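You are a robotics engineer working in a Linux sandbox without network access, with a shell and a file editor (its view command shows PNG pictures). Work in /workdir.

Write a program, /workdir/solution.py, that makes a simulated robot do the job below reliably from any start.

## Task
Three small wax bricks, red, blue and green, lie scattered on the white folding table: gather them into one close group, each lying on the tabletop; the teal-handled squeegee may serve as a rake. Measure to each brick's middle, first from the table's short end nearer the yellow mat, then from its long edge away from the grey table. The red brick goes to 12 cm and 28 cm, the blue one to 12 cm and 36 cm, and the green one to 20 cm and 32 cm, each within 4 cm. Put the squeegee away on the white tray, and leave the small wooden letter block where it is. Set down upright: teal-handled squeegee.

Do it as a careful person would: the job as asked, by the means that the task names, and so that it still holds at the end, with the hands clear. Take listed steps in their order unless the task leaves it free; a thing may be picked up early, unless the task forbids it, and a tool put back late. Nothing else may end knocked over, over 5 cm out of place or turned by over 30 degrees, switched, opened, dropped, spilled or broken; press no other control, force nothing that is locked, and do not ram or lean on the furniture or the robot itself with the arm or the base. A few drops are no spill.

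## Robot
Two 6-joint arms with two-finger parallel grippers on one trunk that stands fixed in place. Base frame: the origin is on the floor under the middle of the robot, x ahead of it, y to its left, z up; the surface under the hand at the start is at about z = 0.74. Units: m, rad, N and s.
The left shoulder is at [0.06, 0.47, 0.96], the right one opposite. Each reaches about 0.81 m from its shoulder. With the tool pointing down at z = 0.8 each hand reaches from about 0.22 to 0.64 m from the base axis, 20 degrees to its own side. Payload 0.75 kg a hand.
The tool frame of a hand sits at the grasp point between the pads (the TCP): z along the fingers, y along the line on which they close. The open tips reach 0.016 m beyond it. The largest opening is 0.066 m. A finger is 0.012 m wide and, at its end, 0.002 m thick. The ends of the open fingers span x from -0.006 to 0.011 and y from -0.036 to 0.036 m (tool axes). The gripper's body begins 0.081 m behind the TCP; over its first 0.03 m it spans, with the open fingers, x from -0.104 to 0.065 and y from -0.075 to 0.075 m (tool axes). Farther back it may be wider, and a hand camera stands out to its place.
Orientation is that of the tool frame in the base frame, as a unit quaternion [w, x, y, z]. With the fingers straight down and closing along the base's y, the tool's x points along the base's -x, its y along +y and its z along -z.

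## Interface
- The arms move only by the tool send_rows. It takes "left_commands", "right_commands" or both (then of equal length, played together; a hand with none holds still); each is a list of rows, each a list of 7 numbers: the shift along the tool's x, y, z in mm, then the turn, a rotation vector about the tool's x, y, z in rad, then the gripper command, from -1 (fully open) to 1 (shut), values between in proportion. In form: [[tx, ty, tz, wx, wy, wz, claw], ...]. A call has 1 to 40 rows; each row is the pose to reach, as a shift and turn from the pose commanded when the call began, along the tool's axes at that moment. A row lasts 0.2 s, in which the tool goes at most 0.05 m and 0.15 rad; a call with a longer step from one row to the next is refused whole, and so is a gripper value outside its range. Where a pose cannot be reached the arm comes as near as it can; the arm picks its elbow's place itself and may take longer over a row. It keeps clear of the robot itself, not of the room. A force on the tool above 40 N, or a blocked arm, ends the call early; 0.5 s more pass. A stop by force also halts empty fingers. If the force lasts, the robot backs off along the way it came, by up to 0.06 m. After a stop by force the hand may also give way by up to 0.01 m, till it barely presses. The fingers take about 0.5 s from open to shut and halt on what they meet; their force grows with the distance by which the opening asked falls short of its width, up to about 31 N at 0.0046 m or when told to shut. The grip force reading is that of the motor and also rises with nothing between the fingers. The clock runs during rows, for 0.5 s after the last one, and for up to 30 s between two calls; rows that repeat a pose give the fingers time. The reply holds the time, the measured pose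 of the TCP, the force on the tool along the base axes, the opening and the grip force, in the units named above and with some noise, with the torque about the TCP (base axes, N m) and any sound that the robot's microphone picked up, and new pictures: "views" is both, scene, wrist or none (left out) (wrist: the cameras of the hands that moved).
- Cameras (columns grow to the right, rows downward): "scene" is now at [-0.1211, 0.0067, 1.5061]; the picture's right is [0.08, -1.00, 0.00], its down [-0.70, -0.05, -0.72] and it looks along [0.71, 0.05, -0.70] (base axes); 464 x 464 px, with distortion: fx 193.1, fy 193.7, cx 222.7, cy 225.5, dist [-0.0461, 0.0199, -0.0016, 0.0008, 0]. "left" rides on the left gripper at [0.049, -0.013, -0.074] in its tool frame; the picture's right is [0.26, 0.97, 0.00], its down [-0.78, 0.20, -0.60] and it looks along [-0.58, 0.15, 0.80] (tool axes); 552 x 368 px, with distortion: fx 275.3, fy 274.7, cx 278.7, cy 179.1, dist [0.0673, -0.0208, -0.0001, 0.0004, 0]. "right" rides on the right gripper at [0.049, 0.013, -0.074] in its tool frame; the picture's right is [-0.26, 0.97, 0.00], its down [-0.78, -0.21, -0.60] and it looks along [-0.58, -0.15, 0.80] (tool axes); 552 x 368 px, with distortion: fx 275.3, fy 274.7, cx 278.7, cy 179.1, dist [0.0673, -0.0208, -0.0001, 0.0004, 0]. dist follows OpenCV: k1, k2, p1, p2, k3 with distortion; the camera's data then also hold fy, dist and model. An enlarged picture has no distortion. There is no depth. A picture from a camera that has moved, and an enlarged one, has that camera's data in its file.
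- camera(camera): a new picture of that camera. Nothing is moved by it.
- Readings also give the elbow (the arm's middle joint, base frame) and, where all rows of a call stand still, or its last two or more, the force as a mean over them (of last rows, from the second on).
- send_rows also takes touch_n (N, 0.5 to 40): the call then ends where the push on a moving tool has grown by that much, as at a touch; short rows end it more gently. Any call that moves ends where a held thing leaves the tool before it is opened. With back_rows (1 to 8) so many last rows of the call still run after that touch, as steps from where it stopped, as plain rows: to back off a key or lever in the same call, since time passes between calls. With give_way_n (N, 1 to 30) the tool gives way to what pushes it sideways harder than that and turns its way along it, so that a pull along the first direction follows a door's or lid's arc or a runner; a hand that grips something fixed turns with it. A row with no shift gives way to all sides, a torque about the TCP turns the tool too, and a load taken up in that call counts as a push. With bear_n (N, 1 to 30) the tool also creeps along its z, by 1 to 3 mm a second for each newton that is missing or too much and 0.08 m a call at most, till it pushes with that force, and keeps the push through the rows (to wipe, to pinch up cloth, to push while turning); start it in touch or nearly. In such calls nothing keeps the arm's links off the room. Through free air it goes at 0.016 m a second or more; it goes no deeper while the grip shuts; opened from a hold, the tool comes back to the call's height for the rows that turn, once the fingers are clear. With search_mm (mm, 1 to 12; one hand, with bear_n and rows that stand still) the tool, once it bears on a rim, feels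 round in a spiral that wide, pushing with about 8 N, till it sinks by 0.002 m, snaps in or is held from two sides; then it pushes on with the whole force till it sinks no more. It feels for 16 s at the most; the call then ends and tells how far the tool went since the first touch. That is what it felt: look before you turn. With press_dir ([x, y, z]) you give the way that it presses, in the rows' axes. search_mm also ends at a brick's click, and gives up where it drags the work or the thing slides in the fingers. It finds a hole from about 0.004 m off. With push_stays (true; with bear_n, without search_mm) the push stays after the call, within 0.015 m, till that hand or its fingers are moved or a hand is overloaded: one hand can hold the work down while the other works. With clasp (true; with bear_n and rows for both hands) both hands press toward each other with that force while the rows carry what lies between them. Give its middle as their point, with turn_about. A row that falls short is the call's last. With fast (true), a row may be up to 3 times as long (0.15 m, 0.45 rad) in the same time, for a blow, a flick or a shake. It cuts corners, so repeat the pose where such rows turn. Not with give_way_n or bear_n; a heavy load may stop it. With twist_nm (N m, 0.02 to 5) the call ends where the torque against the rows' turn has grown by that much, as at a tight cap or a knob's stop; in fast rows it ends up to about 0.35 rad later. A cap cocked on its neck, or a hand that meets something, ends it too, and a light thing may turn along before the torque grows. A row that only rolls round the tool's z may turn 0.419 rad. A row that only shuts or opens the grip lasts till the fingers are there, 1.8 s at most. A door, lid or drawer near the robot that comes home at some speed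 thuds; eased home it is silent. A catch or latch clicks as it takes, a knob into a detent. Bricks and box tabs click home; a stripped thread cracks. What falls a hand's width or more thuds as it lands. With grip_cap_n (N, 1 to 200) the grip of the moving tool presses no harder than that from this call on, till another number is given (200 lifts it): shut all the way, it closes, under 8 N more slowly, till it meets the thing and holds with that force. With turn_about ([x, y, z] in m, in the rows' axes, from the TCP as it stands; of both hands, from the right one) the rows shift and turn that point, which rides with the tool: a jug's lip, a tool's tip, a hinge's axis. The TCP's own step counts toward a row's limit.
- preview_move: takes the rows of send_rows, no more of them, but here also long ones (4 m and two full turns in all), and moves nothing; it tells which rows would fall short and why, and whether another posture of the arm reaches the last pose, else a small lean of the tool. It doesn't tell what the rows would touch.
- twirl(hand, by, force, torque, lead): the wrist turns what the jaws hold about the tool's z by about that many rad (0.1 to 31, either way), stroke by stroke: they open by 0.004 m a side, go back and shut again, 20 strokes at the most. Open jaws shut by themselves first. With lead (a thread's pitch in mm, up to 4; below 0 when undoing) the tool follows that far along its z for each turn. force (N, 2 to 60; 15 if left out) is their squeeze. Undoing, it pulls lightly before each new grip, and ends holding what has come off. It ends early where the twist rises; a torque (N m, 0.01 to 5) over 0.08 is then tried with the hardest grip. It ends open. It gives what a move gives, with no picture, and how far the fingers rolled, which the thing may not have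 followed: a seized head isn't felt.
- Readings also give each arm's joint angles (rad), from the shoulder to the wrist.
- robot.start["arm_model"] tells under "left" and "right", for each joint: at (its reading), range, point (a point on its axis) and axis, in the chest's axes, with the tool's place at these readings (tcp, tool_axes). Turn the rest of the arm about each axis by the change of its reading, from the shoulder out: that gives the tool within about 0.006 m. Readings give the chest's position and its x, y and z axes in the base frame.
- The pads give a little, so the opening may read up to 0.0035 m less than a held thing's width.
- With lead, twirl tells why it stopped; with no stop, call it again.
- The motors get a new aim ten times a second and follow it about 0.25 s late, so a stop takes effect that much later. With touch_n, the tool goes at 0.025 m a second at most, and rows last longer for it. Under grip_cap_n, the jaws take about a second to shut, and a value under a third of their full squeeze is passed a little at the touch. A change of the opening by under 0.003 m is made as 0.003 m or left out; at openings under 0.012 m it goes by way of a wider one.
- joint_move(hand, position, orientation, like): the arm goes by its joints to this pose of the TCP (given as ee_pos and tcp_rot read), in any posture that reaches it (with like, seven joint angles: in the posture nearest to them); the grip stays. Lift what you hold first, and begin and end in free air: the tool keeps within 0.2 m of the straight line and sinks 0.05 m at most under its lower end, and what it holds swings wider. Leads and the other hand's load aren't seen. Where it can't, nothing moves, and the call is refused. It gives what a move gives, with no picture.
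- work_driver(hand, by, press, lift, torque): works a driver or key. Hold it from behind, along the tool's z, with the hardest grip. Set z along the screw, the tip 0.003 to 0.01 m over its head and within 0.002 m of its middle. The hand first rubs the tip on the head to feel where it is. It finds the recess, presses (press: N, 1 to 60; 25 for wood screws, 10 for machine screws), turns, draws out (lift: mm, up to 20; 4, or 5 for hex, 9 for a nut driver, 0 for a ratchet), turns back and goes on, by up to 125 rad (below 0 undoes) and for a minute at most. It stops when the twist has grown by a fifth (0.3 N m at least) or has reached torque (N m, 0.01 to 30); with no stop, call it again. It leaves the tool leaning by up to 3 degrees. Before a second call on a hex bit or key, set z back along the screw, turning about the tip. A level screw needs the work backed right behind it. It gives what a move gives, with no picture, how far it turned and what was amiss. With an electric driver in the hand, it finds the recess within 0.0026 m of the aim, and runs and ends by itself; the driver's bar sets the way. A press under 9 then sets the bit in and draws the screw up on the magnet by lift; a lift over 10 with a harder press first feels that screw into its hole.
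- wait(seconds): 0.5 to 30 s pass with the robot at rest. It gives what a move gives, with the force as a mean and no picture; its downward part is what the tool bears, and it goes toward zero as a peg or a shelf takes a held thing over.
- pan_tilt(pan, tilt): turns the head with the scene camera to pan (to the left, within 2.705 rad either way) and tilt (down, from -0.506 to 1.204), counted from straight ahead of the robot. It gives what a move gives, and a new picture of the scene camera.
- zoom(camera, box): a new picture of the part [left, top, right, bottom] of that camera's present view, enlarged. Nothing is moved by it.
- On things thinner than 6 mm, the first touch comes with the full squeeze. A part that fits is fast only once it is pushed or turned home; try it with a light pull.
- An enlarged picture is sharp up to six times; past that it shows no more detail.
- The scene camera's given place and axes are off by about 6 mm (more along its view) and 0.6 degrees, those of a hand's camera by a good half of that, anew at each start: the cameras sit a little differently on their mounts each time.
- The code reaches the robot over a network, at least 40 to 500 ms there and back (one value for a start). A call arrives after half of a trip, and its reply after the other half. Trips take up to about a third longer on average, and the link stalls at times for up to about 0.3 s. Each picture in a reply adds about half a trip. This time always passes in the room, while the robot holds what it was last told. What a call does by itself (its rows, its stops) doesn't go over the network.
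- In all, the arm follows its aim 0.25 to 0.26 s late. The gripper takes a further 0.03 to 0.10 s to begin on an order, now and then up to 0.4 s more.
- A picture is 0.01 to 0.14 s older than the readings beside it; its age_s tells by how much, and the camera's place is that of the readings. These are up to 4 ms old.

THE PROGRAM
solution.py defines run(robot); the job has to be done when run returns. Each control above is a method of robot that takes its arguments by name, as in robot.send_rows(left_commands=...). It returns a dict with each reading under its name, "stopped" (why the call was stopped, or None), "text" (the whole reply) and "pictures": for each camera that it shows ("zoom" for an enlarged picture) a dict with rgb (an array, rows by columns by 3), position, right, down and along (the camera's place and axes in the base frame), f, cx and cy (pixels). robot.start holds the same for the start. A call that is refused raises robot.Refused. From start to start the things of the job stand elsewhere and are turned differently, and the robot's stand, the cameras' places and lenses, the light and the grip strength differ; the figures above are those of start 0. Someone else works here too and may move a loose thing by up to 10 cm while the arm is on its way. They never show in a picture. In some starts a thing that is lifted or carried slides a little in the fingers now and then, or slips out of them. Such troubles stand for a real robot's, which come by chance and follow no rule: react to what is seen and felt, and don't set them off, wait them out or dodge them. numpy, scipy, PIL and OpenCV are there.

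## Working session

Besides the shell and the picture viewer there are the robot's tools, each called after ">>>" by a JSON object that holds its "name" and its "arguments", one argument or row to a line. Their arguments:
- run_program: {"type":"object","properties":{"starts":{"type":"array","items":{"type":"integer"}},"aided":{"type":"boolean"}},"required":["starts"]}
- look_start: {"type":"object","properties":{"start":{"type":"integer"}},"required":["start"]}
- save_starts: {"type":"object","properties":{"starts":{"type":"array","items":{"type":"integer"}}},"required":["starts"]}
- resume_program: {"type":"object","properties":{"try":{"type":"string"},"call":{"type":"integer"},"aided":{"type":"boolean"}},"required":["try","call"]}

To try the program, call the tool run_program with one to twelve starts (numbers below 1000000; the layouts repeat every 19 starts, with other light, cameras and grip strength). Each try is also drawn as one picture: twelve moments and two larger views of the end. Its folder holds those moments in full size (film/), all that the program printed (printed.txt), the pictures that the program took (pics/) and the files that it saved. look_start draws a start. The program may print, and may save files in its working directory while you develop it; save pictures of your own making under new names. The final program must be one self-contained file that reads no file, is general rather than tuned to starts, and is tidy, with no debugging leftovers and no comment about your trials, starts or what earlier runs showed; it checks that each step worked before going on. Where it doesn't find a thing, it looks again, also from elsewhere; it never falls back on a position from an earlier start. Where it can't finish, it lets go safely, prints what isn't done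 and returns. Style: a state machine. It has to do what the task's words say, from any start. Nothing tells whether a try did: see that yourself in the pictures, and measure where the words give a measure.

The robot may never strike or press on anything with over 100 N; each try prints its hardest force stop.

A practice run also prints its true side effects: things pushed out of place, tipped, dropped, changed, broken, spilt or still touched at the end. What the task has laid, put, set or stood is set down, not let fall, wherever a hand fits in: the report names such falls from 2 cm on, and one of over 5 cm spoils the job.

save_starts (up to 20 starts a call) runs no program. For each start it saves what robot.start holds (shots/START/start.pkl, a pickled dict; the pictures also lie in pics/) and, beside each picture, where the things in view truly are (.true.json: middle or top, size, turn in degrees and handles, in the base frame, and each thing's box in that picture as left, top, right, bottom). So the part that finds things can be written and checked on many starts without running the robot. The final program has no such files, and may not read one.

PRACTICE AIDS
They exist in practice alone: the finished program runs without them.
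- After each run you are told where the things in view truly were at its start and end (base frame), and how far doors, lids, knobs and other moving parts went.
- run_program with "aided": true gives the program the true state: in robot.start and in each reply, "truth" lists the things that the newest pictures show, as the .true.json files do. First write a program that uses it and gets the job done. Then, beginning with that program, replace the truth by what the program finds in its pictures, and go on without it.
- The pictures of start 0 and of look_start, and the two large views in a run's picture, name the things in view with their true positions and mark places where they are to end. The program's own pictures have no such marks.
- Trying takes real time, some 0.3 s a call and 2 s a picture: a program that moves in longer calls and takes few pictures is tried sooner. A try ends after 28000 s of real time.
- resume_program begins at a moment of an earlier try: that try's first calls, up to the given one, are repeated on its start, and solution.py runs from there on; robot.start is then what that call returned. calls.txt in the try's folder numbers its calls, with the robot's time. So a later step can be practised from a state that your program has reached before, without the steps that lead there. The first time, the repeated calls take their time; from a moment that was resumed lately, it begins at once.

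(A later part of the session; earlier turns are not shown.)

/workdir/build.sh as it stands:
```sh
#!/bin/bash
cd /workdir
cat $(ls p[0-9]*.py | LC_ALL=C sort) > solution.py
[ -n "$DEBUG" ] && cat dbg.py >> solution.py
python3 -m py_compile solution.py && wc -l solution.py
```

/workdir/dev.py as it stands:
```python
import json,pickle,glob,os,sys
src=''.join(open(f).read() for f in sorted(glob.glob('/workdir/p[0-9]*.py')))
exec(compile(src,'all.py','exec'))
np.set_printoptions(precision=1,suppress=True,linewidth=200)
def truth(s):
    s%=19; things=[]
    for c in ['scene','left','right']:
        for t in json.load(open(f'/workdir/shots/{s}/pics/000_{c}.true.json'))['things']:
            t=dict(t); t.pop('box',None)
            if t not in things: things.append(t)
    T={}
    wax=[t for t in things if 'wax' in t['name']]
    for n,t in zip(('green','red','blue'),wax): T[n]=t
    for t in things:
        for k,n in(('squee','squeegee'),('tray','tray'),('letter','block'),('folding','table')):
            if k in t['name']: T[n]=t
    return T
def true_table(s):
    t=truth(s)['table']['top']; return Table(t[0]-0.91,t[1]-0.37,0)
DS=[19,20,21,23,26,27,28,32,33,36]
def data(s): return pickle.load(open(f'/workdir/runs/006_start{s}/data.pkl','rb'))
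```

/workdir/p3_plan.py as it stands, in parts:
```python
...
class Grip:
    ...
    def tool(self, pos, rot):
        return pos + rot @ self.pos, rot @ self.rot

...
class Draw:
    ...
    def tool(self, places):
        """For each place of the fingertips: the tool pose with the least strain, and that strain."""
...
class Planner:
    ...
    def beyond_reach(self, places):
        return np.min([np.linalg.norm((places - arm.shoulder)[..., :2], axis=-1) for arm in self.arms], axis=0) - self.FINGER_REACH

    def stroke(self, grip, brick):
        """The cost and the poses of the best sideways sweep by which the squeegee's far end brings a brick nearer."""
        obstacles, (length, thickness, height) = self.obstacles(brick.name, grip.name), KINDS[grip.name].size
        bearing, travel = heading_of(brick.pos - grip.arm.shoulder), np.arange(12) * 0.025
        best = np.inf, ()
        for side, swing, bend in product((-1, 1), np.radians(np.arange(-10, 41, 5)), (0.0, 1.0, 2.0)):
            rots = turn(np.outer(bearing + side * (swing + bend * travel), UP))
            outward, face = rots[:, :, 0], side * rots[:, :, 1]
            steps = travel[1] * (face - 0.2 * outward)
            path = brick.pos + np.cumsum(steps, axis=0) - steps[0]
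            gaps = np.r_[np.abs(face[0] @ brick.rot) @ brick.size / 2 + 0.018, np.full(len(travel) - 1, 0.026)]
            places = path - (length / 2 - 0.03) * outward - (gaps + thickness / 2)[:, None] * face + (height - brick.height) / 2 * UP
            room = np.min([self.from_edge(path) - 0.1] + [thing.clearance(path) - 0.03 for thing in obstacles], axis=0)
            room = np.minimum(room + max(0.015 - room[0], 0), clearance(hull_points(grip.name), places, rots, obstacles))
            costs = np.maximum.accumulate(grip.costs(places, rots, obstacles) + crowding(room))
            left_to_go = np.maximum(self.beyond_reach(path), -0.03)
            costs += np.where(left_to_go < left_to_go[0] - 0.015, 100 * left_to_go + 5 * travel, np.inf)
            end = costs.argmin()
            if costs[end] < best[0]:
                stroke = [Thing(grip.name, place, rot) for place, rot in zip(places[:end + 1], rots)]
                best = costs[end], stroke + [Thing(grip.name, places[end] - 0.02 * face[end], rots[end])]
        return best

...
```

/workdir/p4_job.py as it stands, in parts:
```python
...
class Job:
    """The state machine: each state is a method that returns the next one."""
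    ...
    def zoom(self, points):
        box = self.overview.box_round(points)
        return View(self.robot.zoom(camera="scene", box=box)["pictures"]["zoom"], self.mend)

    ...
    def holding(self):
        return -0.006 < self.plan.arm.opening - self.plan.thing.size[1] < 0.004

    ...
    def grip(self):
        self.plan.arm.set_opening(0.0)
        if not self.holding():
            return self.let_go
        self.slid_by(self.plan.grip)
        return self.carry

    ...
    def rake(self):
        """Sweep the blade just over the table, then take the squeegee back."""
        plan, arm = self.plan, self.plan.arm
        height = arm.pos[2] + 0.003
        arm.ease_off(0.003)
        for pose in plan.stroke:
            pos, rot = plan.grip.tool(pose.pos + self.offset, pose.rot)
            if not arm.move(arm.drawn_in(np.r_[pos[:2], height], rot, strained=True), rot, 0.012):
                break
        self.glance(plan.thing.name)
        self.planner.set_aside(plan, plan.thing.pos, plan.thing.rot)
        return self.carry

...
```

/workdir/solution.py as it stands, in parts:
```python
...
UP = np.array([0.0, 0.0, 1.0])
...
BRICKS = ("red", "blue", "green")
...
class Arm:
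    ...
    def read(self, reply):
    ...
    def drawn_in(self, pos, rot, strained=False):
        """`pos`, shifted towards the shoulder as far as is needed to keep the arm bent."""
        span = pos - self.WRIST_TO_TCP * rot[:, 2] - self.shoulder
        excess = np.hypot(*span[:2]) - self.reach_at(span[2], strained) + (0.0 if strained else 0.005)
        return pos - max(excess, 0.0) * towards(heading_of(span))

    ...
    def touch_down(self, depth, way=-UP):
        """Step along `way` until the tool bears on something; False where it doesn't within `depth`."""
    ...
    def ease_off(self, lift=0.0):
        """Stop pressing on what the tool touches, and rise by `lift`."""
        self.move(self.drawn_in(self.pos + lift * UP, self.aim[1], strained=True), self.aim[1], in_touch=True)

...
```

View /workdir/my/a.png

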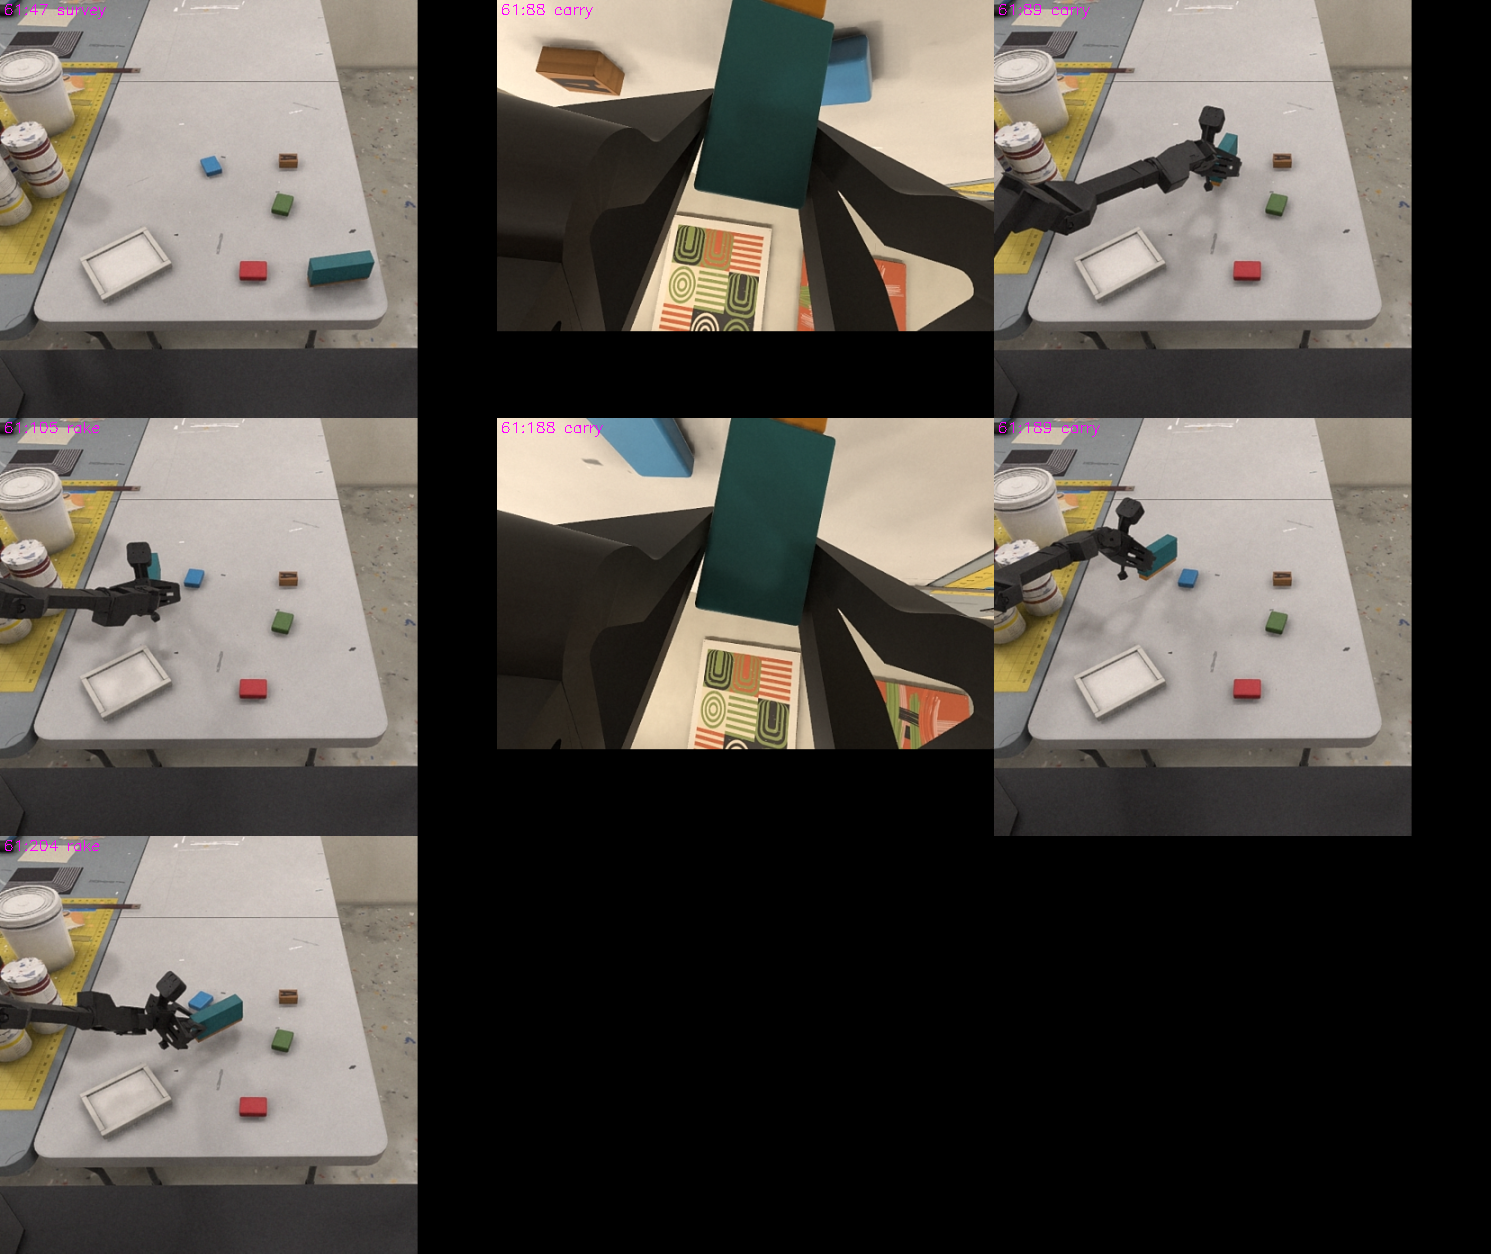

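```bash
cd /workdir && sed -n '148,162p;214,242p;262,276p;378,404p' runs/021_start61/log.txt | cut -c1-200; python3 - <<'E'
import pickle,numpy as np
for n in (89,105,137,189,204,238,323,324,338):
    try: r=pickle.load(open(f'runs/021_start61/pic{n:03d}.pkl','rb'))
    except Exception as e: continue
    print(n, r['left_ee_pos'], [(t['name'][:6],t.get('centre'),t.get('yaw'),t.get('tilt')) for t in r.get('truth',[]) if 'squee' in t['name'] or 'wax' in t['name']])
E
```

```text
      #124 move left [ 0.431 -0.042  0.846] ok True err [ 1.6 -1.   0.4] str 0.513 F [1.1, 0.0, 5.2] op 0.0315
    #125 held 0 grip [-47.123  -0.877  19.424]
      #126 move left [ 0.418 -0.061  0.84 ] ok True err [-0.1  0.7  0.8] str 0.513 F [-0.7, 1.5, 4.4] op 0.0315
    #127 held 1 grip [-47.449  -1.232  19.503]
      #128 move left [ 0.392 -0.1    0.828] ok True err [ 0.4 -2.9  1.9] str 0.516 F [-8.4, 11.6, 5.9] op 0.0315
    #129 held 1 grip [-47.947  -1.964  19.865]
      #130 move left [ 0.378 -0.119  0.826] ok True err [ 0.5  0.8 -1. ] str 0.519 F [-8.3, 14.4, 7.8] op 0.0315
    #131 held 1 grip [-48.307  -1.608  20.011]
[213s #132] set_down
      #133 move left [ 0.377 -0.12   0.809] ok True err [ 0.7  0.4 -0.7] str 0.514 F [2.6, -2.7, 2.5] op 0.0315
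      #134 move left [ 0.377 -0.12   0.806] ok True err [ 0.5  0.4 -0.5] str 0.514 F [-7.7, 13.6, 8.2] op 0.0315
    LAND squeegee let_go 8.5 8.6
[218s #134] let_go
      #135 move left [ 0.378 -0.119  0.805] ok True err [ 0.6  0.  -1.3] str 0.514 F [-9.0, 12.4, 8.4] op 0.0315
    #137 SEAT squeegee [ 0.376 -0.173  0.778] hd -85 tilt 1.0 mis 0.02 foot-tray [ -37.341 -474.498]
      #179 move left [0.559 0.279 0.844] ok True err [-0.  -0.4  0.1] str 0.405 F [15.4, -4.7, -10.8] op 0.0315
    #180 held 2 grip [-48.482  -1.195  20.699]
      #181 move left [0.601 0.278 0.844] ok True err [0.1 0.9 3.8] str 0.442 F [-13.0, 3.9, 4.8] op 0.0315
    #182 held 0 grip [-48.753  -1.345  20.719]
      #183 move left [0.643 0.277 0.844] ok True err [ 1.1 -1.  -1.2] str 0.481 F [-19.0, 2.6, 3.2] op 0.0315
    #184 held 0 grip [-48.655  -1.275  20.819]
      #185 move left [0.685 0.276 0.844] ok True err [ 0.1  0.9 -1.2] str 0.519 F [-20.9, 4.7, 2.4] op 0.0315
    #186 held 4 grip [-50.004  -1.441  20.718]
      #187 move left [0.726 0.275 0.844] ok True err [-0.2 -0.6 -0.9] str 0.558 F [-27.4, 7.3, 1.7] op 0.0315
    #188 held 0 grip [-50.224  -1.107  20.794]
[284s #189] set_down
      #191 move left [0.724 0.277 0.81 ] ok True err [0.  0.5 0. ] str 0.528 F [2.4, 0.8, 2.4] op 0.0315
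      #192 move left [0.724 0.277 0.807] ok True err [ 0.3 -0.4  1.7] str 0.528 F [-11.0, 3.9, 10.8] op 0.0315
    LAND squeegee rake 10.7 10.5
[293s #192] rake
      #193 move left [0.725 0.277 0.812] ok True err [ 0.3  0.1 -2.1] str 0.528 F [5.1, -0.7, -9.3] op 0.0315
      #194 move left [0.701 0.242 0.812] ok True err [-1.1  2.9 -4. ] str 0.517 F [15.7, -5.4, -16.7] op 0.0315
      #195 move left [0.688 0.226 0.812] ok True err [-0.6 -0.8  0.5] str 0.510 F [15.2, -7.1, -16.2] op 0.0315
      #196 move left [0.673 0.211 0.812] ok True err [-0.8  0.2  0.3] str 0.503 F [17.3, -6.6, -15.2] op 0.0315
      #197 move left [0.658 0.197 0.812] ok True err [1.4 0.3 0.9] str 0.495 F [18.1, -8.3, -14.7] op 0.0315
      #198 move left [0.642 0.183 0.812] ok True err [1.2 0.7 1.4] str 0.488 F [15.5, -8.2, -14.7] op 0.0315
      #199 move left [0.625 0.171 0.812] ok True err [-1.4  0.2 -2.3] str 0.480 F [16.3, -8.8, -13.2] op 0.0315
      #200 move left [0.608 0.159 0.812] ok True err [-0.6 -0.3  0.8] str 0.471 F [16.5, -8.2, -13.5] op 0.0315
      #201 move left [0.59  0.148 0.812] ok True err [ 1.3 -0.7  0.2] str 0.463 F [16.6, -8.6, -14.6] op 0.0315
      #202 move left [0.571 0.138 0.812] ok True err [-1.1 -1.7  0.2] str 0.454 F [16.2, -8.5, -12.9] op 0.0315
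      #203 move left [0.587 0.15  0.812] ok True err [ 1.2 -0.5  6.1] str 0.463 F [-15.1, 6.0, 6.0] op 0.0315
    #204 MOVED blue [0.76  0.184 0.749] hd 169 tilt 0.0 mis 0.06 -> blue [0.741 0.165 0.749] hd 146 tilt 0.0 mis 0.06
[307s #204] carry
      #205 move left [0.589 0.15  0.828] ok True err [-0.3  1.2 -6.6] str 0.463 F [15.4, -7.9, -14.1] op 0.0315
      #225 move left [ 0.436 -0.103  0.828] ok True err [ 0.4  1.2 -6.9] str 0.528 F [13.2, -14.9, -14.0] op 0.0315
    #226 held 1 grip [-51.264  -2.154  21.924]
      #227 move left [ 0.4   -0.118  0.828] ok True err [-0.3 -0.1 -0.6] str 0.521 F [13.3, -17.6, -14.4] op 0.0315
    #228 held 4 grip [-52.212  -1.897  22.074]
      #229 move left [ 0.381 -0.126  0.828] ok True err [ 0.2  1.  -0.3] str 0.518 F [10.3, -17.6, -14.0] op 0.0315
    #230 held -1 grip [-52.027  -1.72   21.595]
[331s #231] set_down
      #232 move left [ 0.38  -0.124  0.811] ok True err [ 0.2 -2.6  7.2] str 0.509 F [1.6, -3.3, 3.3] op 0.0315
      #233 move left [ 0.38  -0.124  0.808] ok True err [-0.3 -3.1  8.7] str 0.509 F [-10.5, 15.4, 6.9] op 0.0315
      #234 move left [ 0.38  -0.124  0.805] ok True err [-0.8 -3.7  7.5] str 0.509 F [-8.7, 14.7, 7.5] op 0.0315
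      #235 move left [ 0.38  -0.124  0.802] ok True err [-0.6 -3.8  7.8] str 0.510 F [-8.8, 14.4, 8.6] op 0.0315
    LAND squeegee let_go 10.8 11.4
[338s #235] let_go
      #236 move left [ 0.38  -0.128  0.81 ] ok True err [ 0.4 -1.9  1.7] str 0.512 F [0.0, 1.7, -9.4] op 0.0315
    #238 SEAT squeegee [ 0.383 -0.182  0.777] hd -72 tilt 1.4 mis 0.03 foot-tray [ -31.079 -482.829]
    #316 held 0 grip [-47.641  -1.981  22.908]
      #317 move left [0.68  0.217 0.844] ok True err [ 0.1 -0.7  0.4] str 0.537 F [-23.5, 7.7, 0.6] op 0.0315
    #318 held -0 grip [-47.029  -2.196  22.405]
      #319 move left [0.712 0.254 0.844] ok True err [ 0.  -1.1 -0.5] str 0.554 F [-26.9, 5.8, 1.6] op 0.0315
    #320 held -0 grip [-47.519  -1.936  22.451]
[445s #321] set_down
      #322 move left [0.712 0.255 0.812] ok True err [ 1.8 -1.2  5.9] str 0.555 F [-4.1, 0.8, 3.7] op 0.0315
      #323 move left [0.712 0.255 0.809] ok True err [ 0.9 -0.9  3.1] str 0.555 F [-13.5, 3.2, 4.0] op 0.0315
      #324 move left [0.712 0.255 0.806] ok True err [ 0.7 -0.8  2.3] str 0.555 F [-16.7, 3.6, 4.9] op 0.0315
      #325 move left [0.712 0.255 0.803] ok True err [ 1.3 -0.7  3.1] str 0.555 F [-15.5, 3.2, 5.3] op 0.0315
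      #326 move left [0.712 0.255 0.8  ] ok True err [ 1.1 -0.8  2. ] str 0.555 F [-16.1, 2.9, 6.2] op 0.0315
      #327 move left [0.712 0.255 0.797] ok True err [ 1.3 -0.8  2.9] str 0.555 F [-16.1, 3.3, 5.4] op 0.0315
      #328 move left [0.712 0.255 0.794] ok True err [ 2.  -0.7  4.9] str 0.555 F [-22.9, 5.0, 8.2] op 0.0315
    LAND squeegee rake -1.1 -0.6
[454s #328] rake
      #329 move left [0.714 0.254 0.801] ok True err [ 0.7 -0.7  1.1] str 0.557 F [-8.0, 2.2, -5.6] op 0.0315
      #330 move left [0.689 0.229 0.801] ok True err [ 0.3  3.8 -4.3] str 0.543 F [27.2, -5.3, -10.4] op 0.0315
      #331 move left [0.673 0.215 0.801] ok True err [-2.8 -1.4 -4. ] str 0.534 F [25.5, -6.4, -10.8] op 0.0315
      #332 move left [0.657 0.201 0.801] ok True err [0.5 0.1 0.6] str 0.525 F [25.0, -6.5, -12.5] op 0.0315
      #333 move left [0.64  0.189 0.801] ok True err [-0.1  0.2  0.4] str 0.516 F [23.1, -6.9, -11.5] op 0.0315
      #334 move left [0.622 0.178 0.801] ok True err [1.2 0.6 0.9] str 0.507 F [21.0, -6.9, -11.8] op 0.0315
      #335 move left [0.604 0.167 0.801] ok True err [-0.4 -2.1  0.2] str 0.497 F [20.9, -7.3, -11.5] op 0.0315
      #336 move left [0.585 0.158 0.801] ok True err [-1.3  0.2  0. ] str 0.487 F [20.0, -7.6, -11.9] op 0.0315
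      #337 move left [0.601 0.169 0.801] ok True err [ 1.7 -0.5  5.9] str 0.497 F [-18.2, 7.4, 4.2] op 0.0315
    #338 MOVED blue [0.738 0.164 0.749] hd 146 tilt 0.0 mis 0.06 -> blue [0.601 0.055 0.749] hd 124 tilt 0.0 mis 0.05
[464s #338] carry
      #339 move left [0.603 0.169 0.845] ok True err [ 0.1 -0.2 -3.1] str 0.498 F [6.2, -3.2, -12.1] op 0.0315
89 [0.6502, 0.0887, 0.8259] [('encaus', [0.595, -0.059, 0.749], 73.0, 0), ('encaus', [0.396, 0.012, 0.749], 179.0, 0), ('encaus', [0.738, 0.128, 0.749], -67.0, 0), ('teal-h', [0.699, 0.073, 0.806], 163.0, 4)]
105 [0.6434, 0.2658, 0.806] [('encaus', [0.595, -0.059, 0.749], 73.0, 0), ('encaus', [0.396, 0.012, 0.749], 179.0, 0), ('encaus', [0.762, 0.176, 0.749], -100.0, 0), ('teal-h', [0.698, 0.269, 0.796], -173.0, 5)]
137 [0.3789, -0.1198, 0.8047] [('encaus', [0.595, -0.059, 0.749], 73.0, 0), ('encaus', [0.396, 0.012, 0.749], 179.0, 0), ('encaus', [0.762, 0.176, 0.749], -100.0, 0), ('teal-h', [0.383, -0.178, 0.775], 94.0, 0)]
189 [0.7261, 0.2742, 0.843] [('encaus', [0.595, -0.059, 0.749], 73.0, 0), ('encaus', [0.396, 0.012, 0.749], 179.0, 0), ('encaus', [0.762, 0.176, 0.749], -100.0, 0), ('teal-h', [0.769, 0.248, 0.814], 152.0, 10)]
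204 [0.5887, 0.1497, 0.818] [('encaus', [0.595, -0.059, 0.749], 73.0, 0), ('encaus', [0.396, 0.012, 0.749], 179.0, 0), ('encaus', [0.741, 0.156, 0.749], -122.0, 0), ('teal-h', [0.619, 0.1, 0.801], 126.0, 3)]
238 [0.3809, -0.1319, 0.8167] [('encaus', [0.595, -0.059, 0.749], 73.0, 0), ('encaus', [0.396, 0.012, 0.749], 179.0, 0), ('encaus', [0.741, 0.156, 0.749], -122.0, 0), ('teal-h', [0.389, -0.186, 0.775], 107.0, 0)]
338 [0.6029, 0.1687, 0.8074] [('encaus', [0.595, -0.059, 0.749], 73.0, 0), ('encaus', [0.396, 0.012, 0.749], 179.0, 0), ('encaus', [0.605, 0.047, 0.749], -147.0, 0), ('teal-h', [0.629, 0.122, 0.787], 123.0, 2)]
```

```bash
cd /workdir && head -5 runs/021_start61/calls.txt | cut -c1-150; grep -n -E "zoom" runs/021_start61/calls.txt | head -20 | cut -c1-120; cat moved.py; python3 moved.py 013 014 | tail -30
```

```text
1 0.8 s send_rows
2 4.6 s send_rows
3 8.9 s send_rows
4 10.2 s pan_tilt
5 10.6 s zoom
5:5 10.6 s zoom
6:6 11.0 s zoom
7:7 11.4 s zoom
10:10 18.2 s zoom
25:25 34.8 s zoom
35:35 51.2 s zoom
38:38 58.0 s zoom
45:45 67.7 s zoom
47:47 69.4 s zoom
48:48 69.8 s zoom
49:49 70.2 s zoom
52:52 77.3 s zoom
77:77 97.8 s zoom
87:87 108.8 s zoom
92:92 117.5 s zoom
95:95 127.4 s zoom
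134:134 163.2 s zoom
150:150 183.5 s zoom
177:177 213.8 s zoom
182:182 220.8 s zoom
import glob,re,sys,numpy as np
np.set_printoptions(precision=3,suppress=True)
n=0
for d in sorted(sum((glob.glob(f'runs/{a}_start*') for a in sys.argv[1:]),[])):
    L=open(d+'/log.txt').read().splitlines(); last={}; plan=None; n+=1; acted=False; k=0
    for l in L:
        m=re.match(r'\s+PLAN (\w+) .*? (red|blue|green|squeegee) \[',l)
        if m: plan=m[2]; acted=False; k+=1
        if l.endswith(('slide','carry')): acted=True
        q=re.match(r'      (\w+) \[(.*?)\]',l)
        if q:
            e=np.array(q[2].split(),float)
            if q[1] in last and np.linalg.norm((e-last[q[1]])[:2])>0.02 and not (q[1]==plan and acted):
                r=lambda p:min(np.hypot(p[0]-.06,p[1]-.47),np.hypot(p[0]-.06,p[1]+.47))
                print(d[5:],'plan',k,plan,'moved',q[1],last[q[1]][:2],(e-last[q[1]])[:2],f'{np.linalg.norm(e-last[q[1]]):.3f} r {r(last[q[1]]):.3f}->{r(e):.3f}')
            last[q[1]]=e
print(n)
013_start58 plan 4 green moved green [0.59  0.078] [ 0.054 -0.001] 0.054 r 0.659->0.704
013_start60 plan 1 red moved red [ 0.566 -0.359] [-0.044 -0.069] 0.082 r 0.518->0.464
013_start61 plan 2 blue moved blue [0.677 0.169] [ 0.059 -0.032] 0.067 r 0.687->0.754
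014_start70 plan 4 green moved green [ 0.655 -0.13 ] [ 0.065 -0.076] 0.100 r 0.685->0.711
014_start71 plan 4 red moved red [ 0.629 -0.164] [-0.044  0.032] 0.054 r 0.646->0.624
014_start72 plan 5 squeegee moved green [ 0.402 -0.141] [-0.033  0.006] 0.034 r 0.475->0.456
014_start73 plan 1 red moved red [ 0.542 -0.178] [-0.058  0.009] 0.059 r 0.564->0.520
014_start75 plan 1 red moved red [ 0.466 -0.265] [-0.006  0.067] 0.067 r 0.455->0.484
20
```

```bash
cd /workdir && cat evrake.py; cat evplan.py; cat sc.py
```

```text
exec(open('evplan.py').read().split("def simulate")[0])
from multiprocessing import Pool
def sim(P,verbose=False):
    o=''; att=Counter()
    done=lambda n: flat_distance(P.things[n].pos,P.goal(n))<(0.024 if n in BRICKS else 0.012)
    for k in range(30):
        n,p=P.next_plan([n for n in BRICKS+('squeegee',) if not done(n) and att[n]<10])
        if not p: break
        att[n]+=1; P.failures[p.key]+=1; m=p.thing.name; before=P.things[m].pos
        if isinstance(p,Draw):
            o+=f' {n[0]}:d{p.arm.side[0]}{np.degrees(np.arccos(-p.aim_at(p.thing)[1][2,2])):.0f}/{1000*np.hypot(*p.spot[:2]):.0f}'
            P.things[m]=Thing(m,p.thing.pos+p.shift,p.thing.rot)
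        else:
            a=p.grip.tool(p.thing.pos,p.thing.rot); b=p.grip.tool(p.target.pos,p.target.rot); rt=P.route(p.grip,a,b,0.04)
            o+=f' {n[0]}:{m[0] if m!=n else ""}{p.arm.side[0].upper()}{np.degrees(p.grip.lean):.0f}'+('' if rt is not None else '^NOROUTE')
            if rt and any(p.arm.posture(p.arm.drawn_in(x,r,True),r) is None for x,r in rt): o+='^BADWAY'
            if rt and p.grip.back: o+=f'^{max(x[2]-a[0][2] for x,r in rt)*100:.0f}t{np.degrees(max(np.arccos(np.clip((r@p.grip.rot.T)[2,2],-1,1)) for x,r in rt)):.0f}'
            if p.stroke:
                e,l=p.stroke[-2],p.stroke[-1]; face=(e.pos-l.pos)/0.02
                q=e.pos+0.035*e.rot[:,0]+0.042*face; q[2]=0.749; P.things[n]=Thing(n,q,e.rot); P.forgive(n)
                o+=f'RAKE{len(p.stroke)-1}>{P.beyond_reach(q)+.7:.3f}'
                if any(p.arm.posture(*p.grip.tool(t.pos,t.rot)) is None for t in p.stroke[:-1]): o+='^BADSTROKE'
                P.set_aside(p,p.thing.pos,p.thing.rot)
            P.things[m]=p.target
        if flat_distance(before,P.things[m].pos)>0.02: P.forgive(m)
    return all(done(n) for n in BRICKS+('squeegee',)),o
def one(a):
    s,seed=a; P=world(s); rng=np.random.default_rng(seed*100+s)
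    for _ in range(300):
        n=BRICKS[rng.integers(3)]; t=P.things[n]; q=t.pos+rng.uniform(.05,.1)*towards(rng.uniform(0,7))
        if P.beyond_reach(q)>0.015 and min(x.clearance(q) for x in P.obstacles(n))>0.045 and P.from_edge(q)>0.04: break
    else: return None
    P.things[n]=Thing(n,q,t.rot); t0=time.time(); ok,o=sim(P)
    return f'{"ok  " if ok else "FAIL"} {s:2d} {n[0]} {[round(float(v),2) for v in q[:2]]} r{P.beyond_reach(q)+.7:.3f}{o} {time.time()-t0:.0f}s'
if __name__=='__main__':
    with Pool(2) as p:
        for r in p.imap(one,[(s,k) for k in range(int(sys.argv[1]),int(sys.argv[2])) for s in range(19)]):
            if r: print(r,flush=True)
exec(open('dev.py').read())
import time
class R: pass
def world(s):
    T=truth(s); th={}
    for n,t in T.items():
        if n=='table': continue
        th[n]=Thing(n,np.array(t['centre']),yawed(np.radians(t['yaw']+(0 if n=='squeegee' else 90))))
    r=R(); r.start=pickle.load(open(f'shots/{s}/start.pkl','rb'))
    return Planner([Arm(r,'left'),Arm(r,'right')],true_table(s),th)
def simulate(P):
    o=''
    for n in BRICKS+('squeegee',):
        o+=f' |{n[0]}:'
        for k in range(5):
            p=P.next_move(n)
            if p is None: o+=' NONE'; break
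            if isinstance(p,Draw):
                rot=p.aim_at(p.thing)[1]
                o+=f' d{p.arm.side[0]}{np.degrees(np.arccos(-rot[2,2])):.0f}/{np.linalg.norm(p.shift)*100:.0f}[{p.cost:.1f}]'
                P.things[n]=Thing(n,p.thing.pos+p.shift,p.thing.rot)
            else:
                a=p.grip.tool(p.thing.pos,p.thing.rot); b=p.grip.tool(p.target.pos,p.target.rot); rt=P.route(p.grip,a,b,1)
                L=rt and sum(flat_distance(x[0],y[0]) for x,y in zip(rt,rt[1:]))-flat_distance(a[0],b[0])
                o+=f' {p.arm.side[0].upper()}{np.degrees(p.grip.lean):.0f}[{p.cost:.1f}]'+(f'^{(rt[0][0][2]-a[0][2])*100:.0f}'+(f'+{L*100:.0f}' if L>.005 else '') if rt else '^NOROUTE')
                P.things[n]=p.target
            e=flat_distance(P.things[n].pos,P.goal(n))
            if e<0.025:
                o+=f'(off{e*1000:.0f})' if e>.001 else ''; break
    return o
if __name__=='__main__':
  for s in range(19):
    P=world(s); t0=time.time(); print(f'{s:2d}',simulate(P),f'{time.time()-t0:.0f}s')
from dev import *
import pickle
np.set_printoptions(precision=0,suppress=True)
for d in sorted(sum((glob.glob(f'runs/{a}_start*') for a in sys.argv[1:]),[]),key=lambda d:int(d.split('start')[-1])):
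    s=int(d.split('start')[-1]); T,th,tb=pickle.load(open(d+'/end.pkl','rb')); tt=true_table(s); o=f'{s} L{s%19}'
    t=Table(*tb[0][:2],heading_of(tb[1][:,0]))
    o+=f' corner {(t.corner-tt.corner)[:2]*1000} own '+' '.join(f'{1000*flat_distance(th[n][0],t.point(*GOALS[n])):.0f}' if n in th else '-' for n in BRICKS)
    if T:
        wax=[x for x in T if 'wax' in x['name']]; o+=' true '
        for n in BRICKS:
            w=min(wax,key=lambda x:flat_distance(x['centre'],th[n][0])); o+=f"{1000*flat_distance(w['centre'],tt.point(*GOALS[n])):.0f} "
        q=[x for x in T if 'squee' in x['name']][0]; r=[x for x in T if 'tray' in x['name']][0]
        o+=f"sq {(np.array(q['centre'])-r['centre'])*1000} tilt {q.get('tilt')}"
    log=open(d+'/log.txt').read()
    print(o,'| plans',log.count('PLAN'),'none',log.count('sight None'),'seatnone',log.count('SEAT None'),'search',log.count('] search'),'notok',log.count('ok False'),'ND' if 'Not done' in log else '')
```

```bash
cd /workdir && python3 - <<'E'
s=open('p3_plan.py').read()
s=s.replace("""            gaps = np.r_[np.abs(face[0] @ brick.rot) @ brick.size / 2 + 0.018, np.full(len(travel) - 1, 0.026)]
            places = path - (length / 2 - 0.03) * outward - (gaps + thickness / 2)[:, None] * face + (height - brick.height) / 2 * UP
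""","""            corner = brick.rot @ (np.sign(-face[0] @ brick.rot) * brick.size / 2)
            # The brick rolls over the corner that the blade meets first, so the blade must reach past it by that much more.
            cover = 0.028 + (max(corner @ outward[0] + 0.026, 0) if corner @ outward[0] < 0.008 else 0)
            gaps = np.r_[0.018 - corner @ face[0], np.full(len(travel) - 1, 0.026)]
            places = path - (length / 2 - cover) * outward - (gaps + thickness / 2)[:, None] * face + (height - brick.height) / 2 * UP
""")
open('p3_plan.py','w').write(s)
s=open('p4_job.py').read()
s=s.replace('''        """Sweep the blade just over the table, then take the squeegee back."""
        plan, arm = self.plan, self.plan.arm
        height = arm.pos[2] + 0.003
        arm.ease_off(0.003)
        for pose in plan.stroke:
            pos, rot = plan.grip.tool(pose.pos + self.offset, pose.rot)
            if not arm.move(arm.drawn_in(np.r_[pos[:2], height], rot, strained=True), rot, 0.012):
                break
''','''        """Sweep the blade along the table, feeling for it after each step; then take the squeegee back."""
        plan, arm = self.plan, self.plan.arm
        for pose in plan.stroke:
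            pos, rot = plan.grip.tool(pose.pos + self.offset, pose.rot)
            arm.ease_off(0.002)
            if not (arm.move(arm.drawn_in(np.r_[pos[:2], arm.aim[0][2]], rot, strained=True), rot, 0.012) and self.holding()):
                break
            arm.touch_down(0.012)
        arm.ease_off(0.01)
''')
open('p4_job.py','w').write(s)
E
cat > exp_rake.py <<'E'

# ---- experiment: truth along the stroke, stop after it
_rake = Job.rake
def _truth(job, tag):
    job.robot._r and job.robot.zoom(camera="scene", box=[100, 100, 400, 400])
    T = job.robot.truth or []
    q = [t for t in T if "squee" in t["name"]]
    print("   RAKE", tag, job.plan.arm.pos, [(t["centre"], t["yaw"], t.get("tilt")) for t in q])
def rake(self):
    arm = self.plan.arm; mv = arm.move
    def move(pos, rot, pace=0.03, in_touch=False):
        r = mv(pos, rot, pace, in_touch)
        if pace == 0.012: _truth(self, "step")
        return r
    _truth(self, "down"); arm.move = move
    r = _rake(self); del arm.move
    print("   RAKE result", {n: (t.pos, round(float(self.planner.beyond_reach(t.pos)) + self.planner.FINGER_REACH, 3)) for n, t in self.things.items() if n in BRICKS})
    self.attempts.update({n: 10 for n in self.TO_MOVE})
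    return r
Job.rake = rake
E
DEBUG=1 ./build.sh && cat exp_rake.py >> solution.py
```

```text
1429 solution.py
```

>>> {"name": "resume_program", "arguments": {
  "try": "021_start61",
  "call": 92,
  "aided": true
}}

```text
start 61: the program ran to its end; ended at 284 s after 150 calls; force stops 1, the hardest at 40 N; side effects: none; picture: runs/022_start61/film.png
truly, at the start (base frame, m): encaustic wax cake middle [0.595, -0.059, 0.749], turned 73.0 degrees; white folding table top [1.19, 0.1, 0.74], turned -180.0 degrees; encaustic wax cake middle [0.53, -0.153, 0.749], turned 166.0 degrees; encaustic wax cake middle [0.68, 0.16, 0.749], turned -68.0 degrees; teal-handled squeegee middle [0.393, -0.217, 0.775], turned 84.0 degrees; gesso tray middle [0.419, 0.294, 0.749], turned -144.0 degrees
truly, at the end (base frame, m): encaustic wax cake middle [0.595, -0.059, 0.749], turned 73.0 degrees; white folding table top [1.19, 0.1, 0.74], turned -180.0 degrees; encaustic wax cake middle [0.396, 0.012, 0.749], turned 179.0 degrees; encaustic wax cake middle [0.743, 0.14, 0.749], turned -75.0 degrees; teal-handled squeegee middle [0.381, -0.174, 0.775], turned 81.0 degrees; gesso tray middle [0.419, 0.294, 0.749], turned -144.0 degrees; paint jar lid middle [0.577, 0.605, 0.9], turned 114.0 degrees; paint jar middle [0.577, 0.605, 0.865], turned 114.0 degrees; paint jar lid middle [0.578, 0.605, 0.817], turned 105.0 degrees; paint jar lid middle [0.669, 0.538, 0.9], turned 114.0 degrees; paint jar middle [0.578, 0.605, 0.782], turned 105.0 degrees; paint jar middle [0.669, 0.538, 0.865], turned 114.0 degrees; paint jar lid middle [0.67, 0.538, 0.817], turned 105.0 degrees; paint jar middle [0.67, 0.538, 0.782], turned 105.0 degrees; paint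 jar lid middle [0.702, 0.652, 0.9], turned 114.0 degrees; paint jar lid middle [0.52, 0.8, 0.809], turned 160.0 degrees
attempts {'blue': 11, 'red': 10, 'green': 10, 'squeegee': 10}    PLAN carry left lean 44 cost 14.0 final False RAKE 9 squeegee [ 0.376 -0
   RAKE down [0.66  0.087 0.804] [([0.715, 0.068, 0.799], 164.0, 10)]
   RAKE step [0.667 0.138 0.8  ] [([0.722, 0.121, 0.795], 167.0, 9)]
   RAKE step [0.668 0.159 0.8  ] [([0.724, 0.145, 0.796], 170.0, 9)]
   RAKE step [0.671 0.181 0.806] [([0.727, 0.168, 0.802], 173.0, 9)]
   RAKE step [0.667 0.202 0.809] [([0.724, 0.193, 0.805], 176.0, 9)]
   RAKE step [0.666 0.222 0.815] [([0.723, 0.214, 0.812], 178.0, 10)]
   RAKE
```

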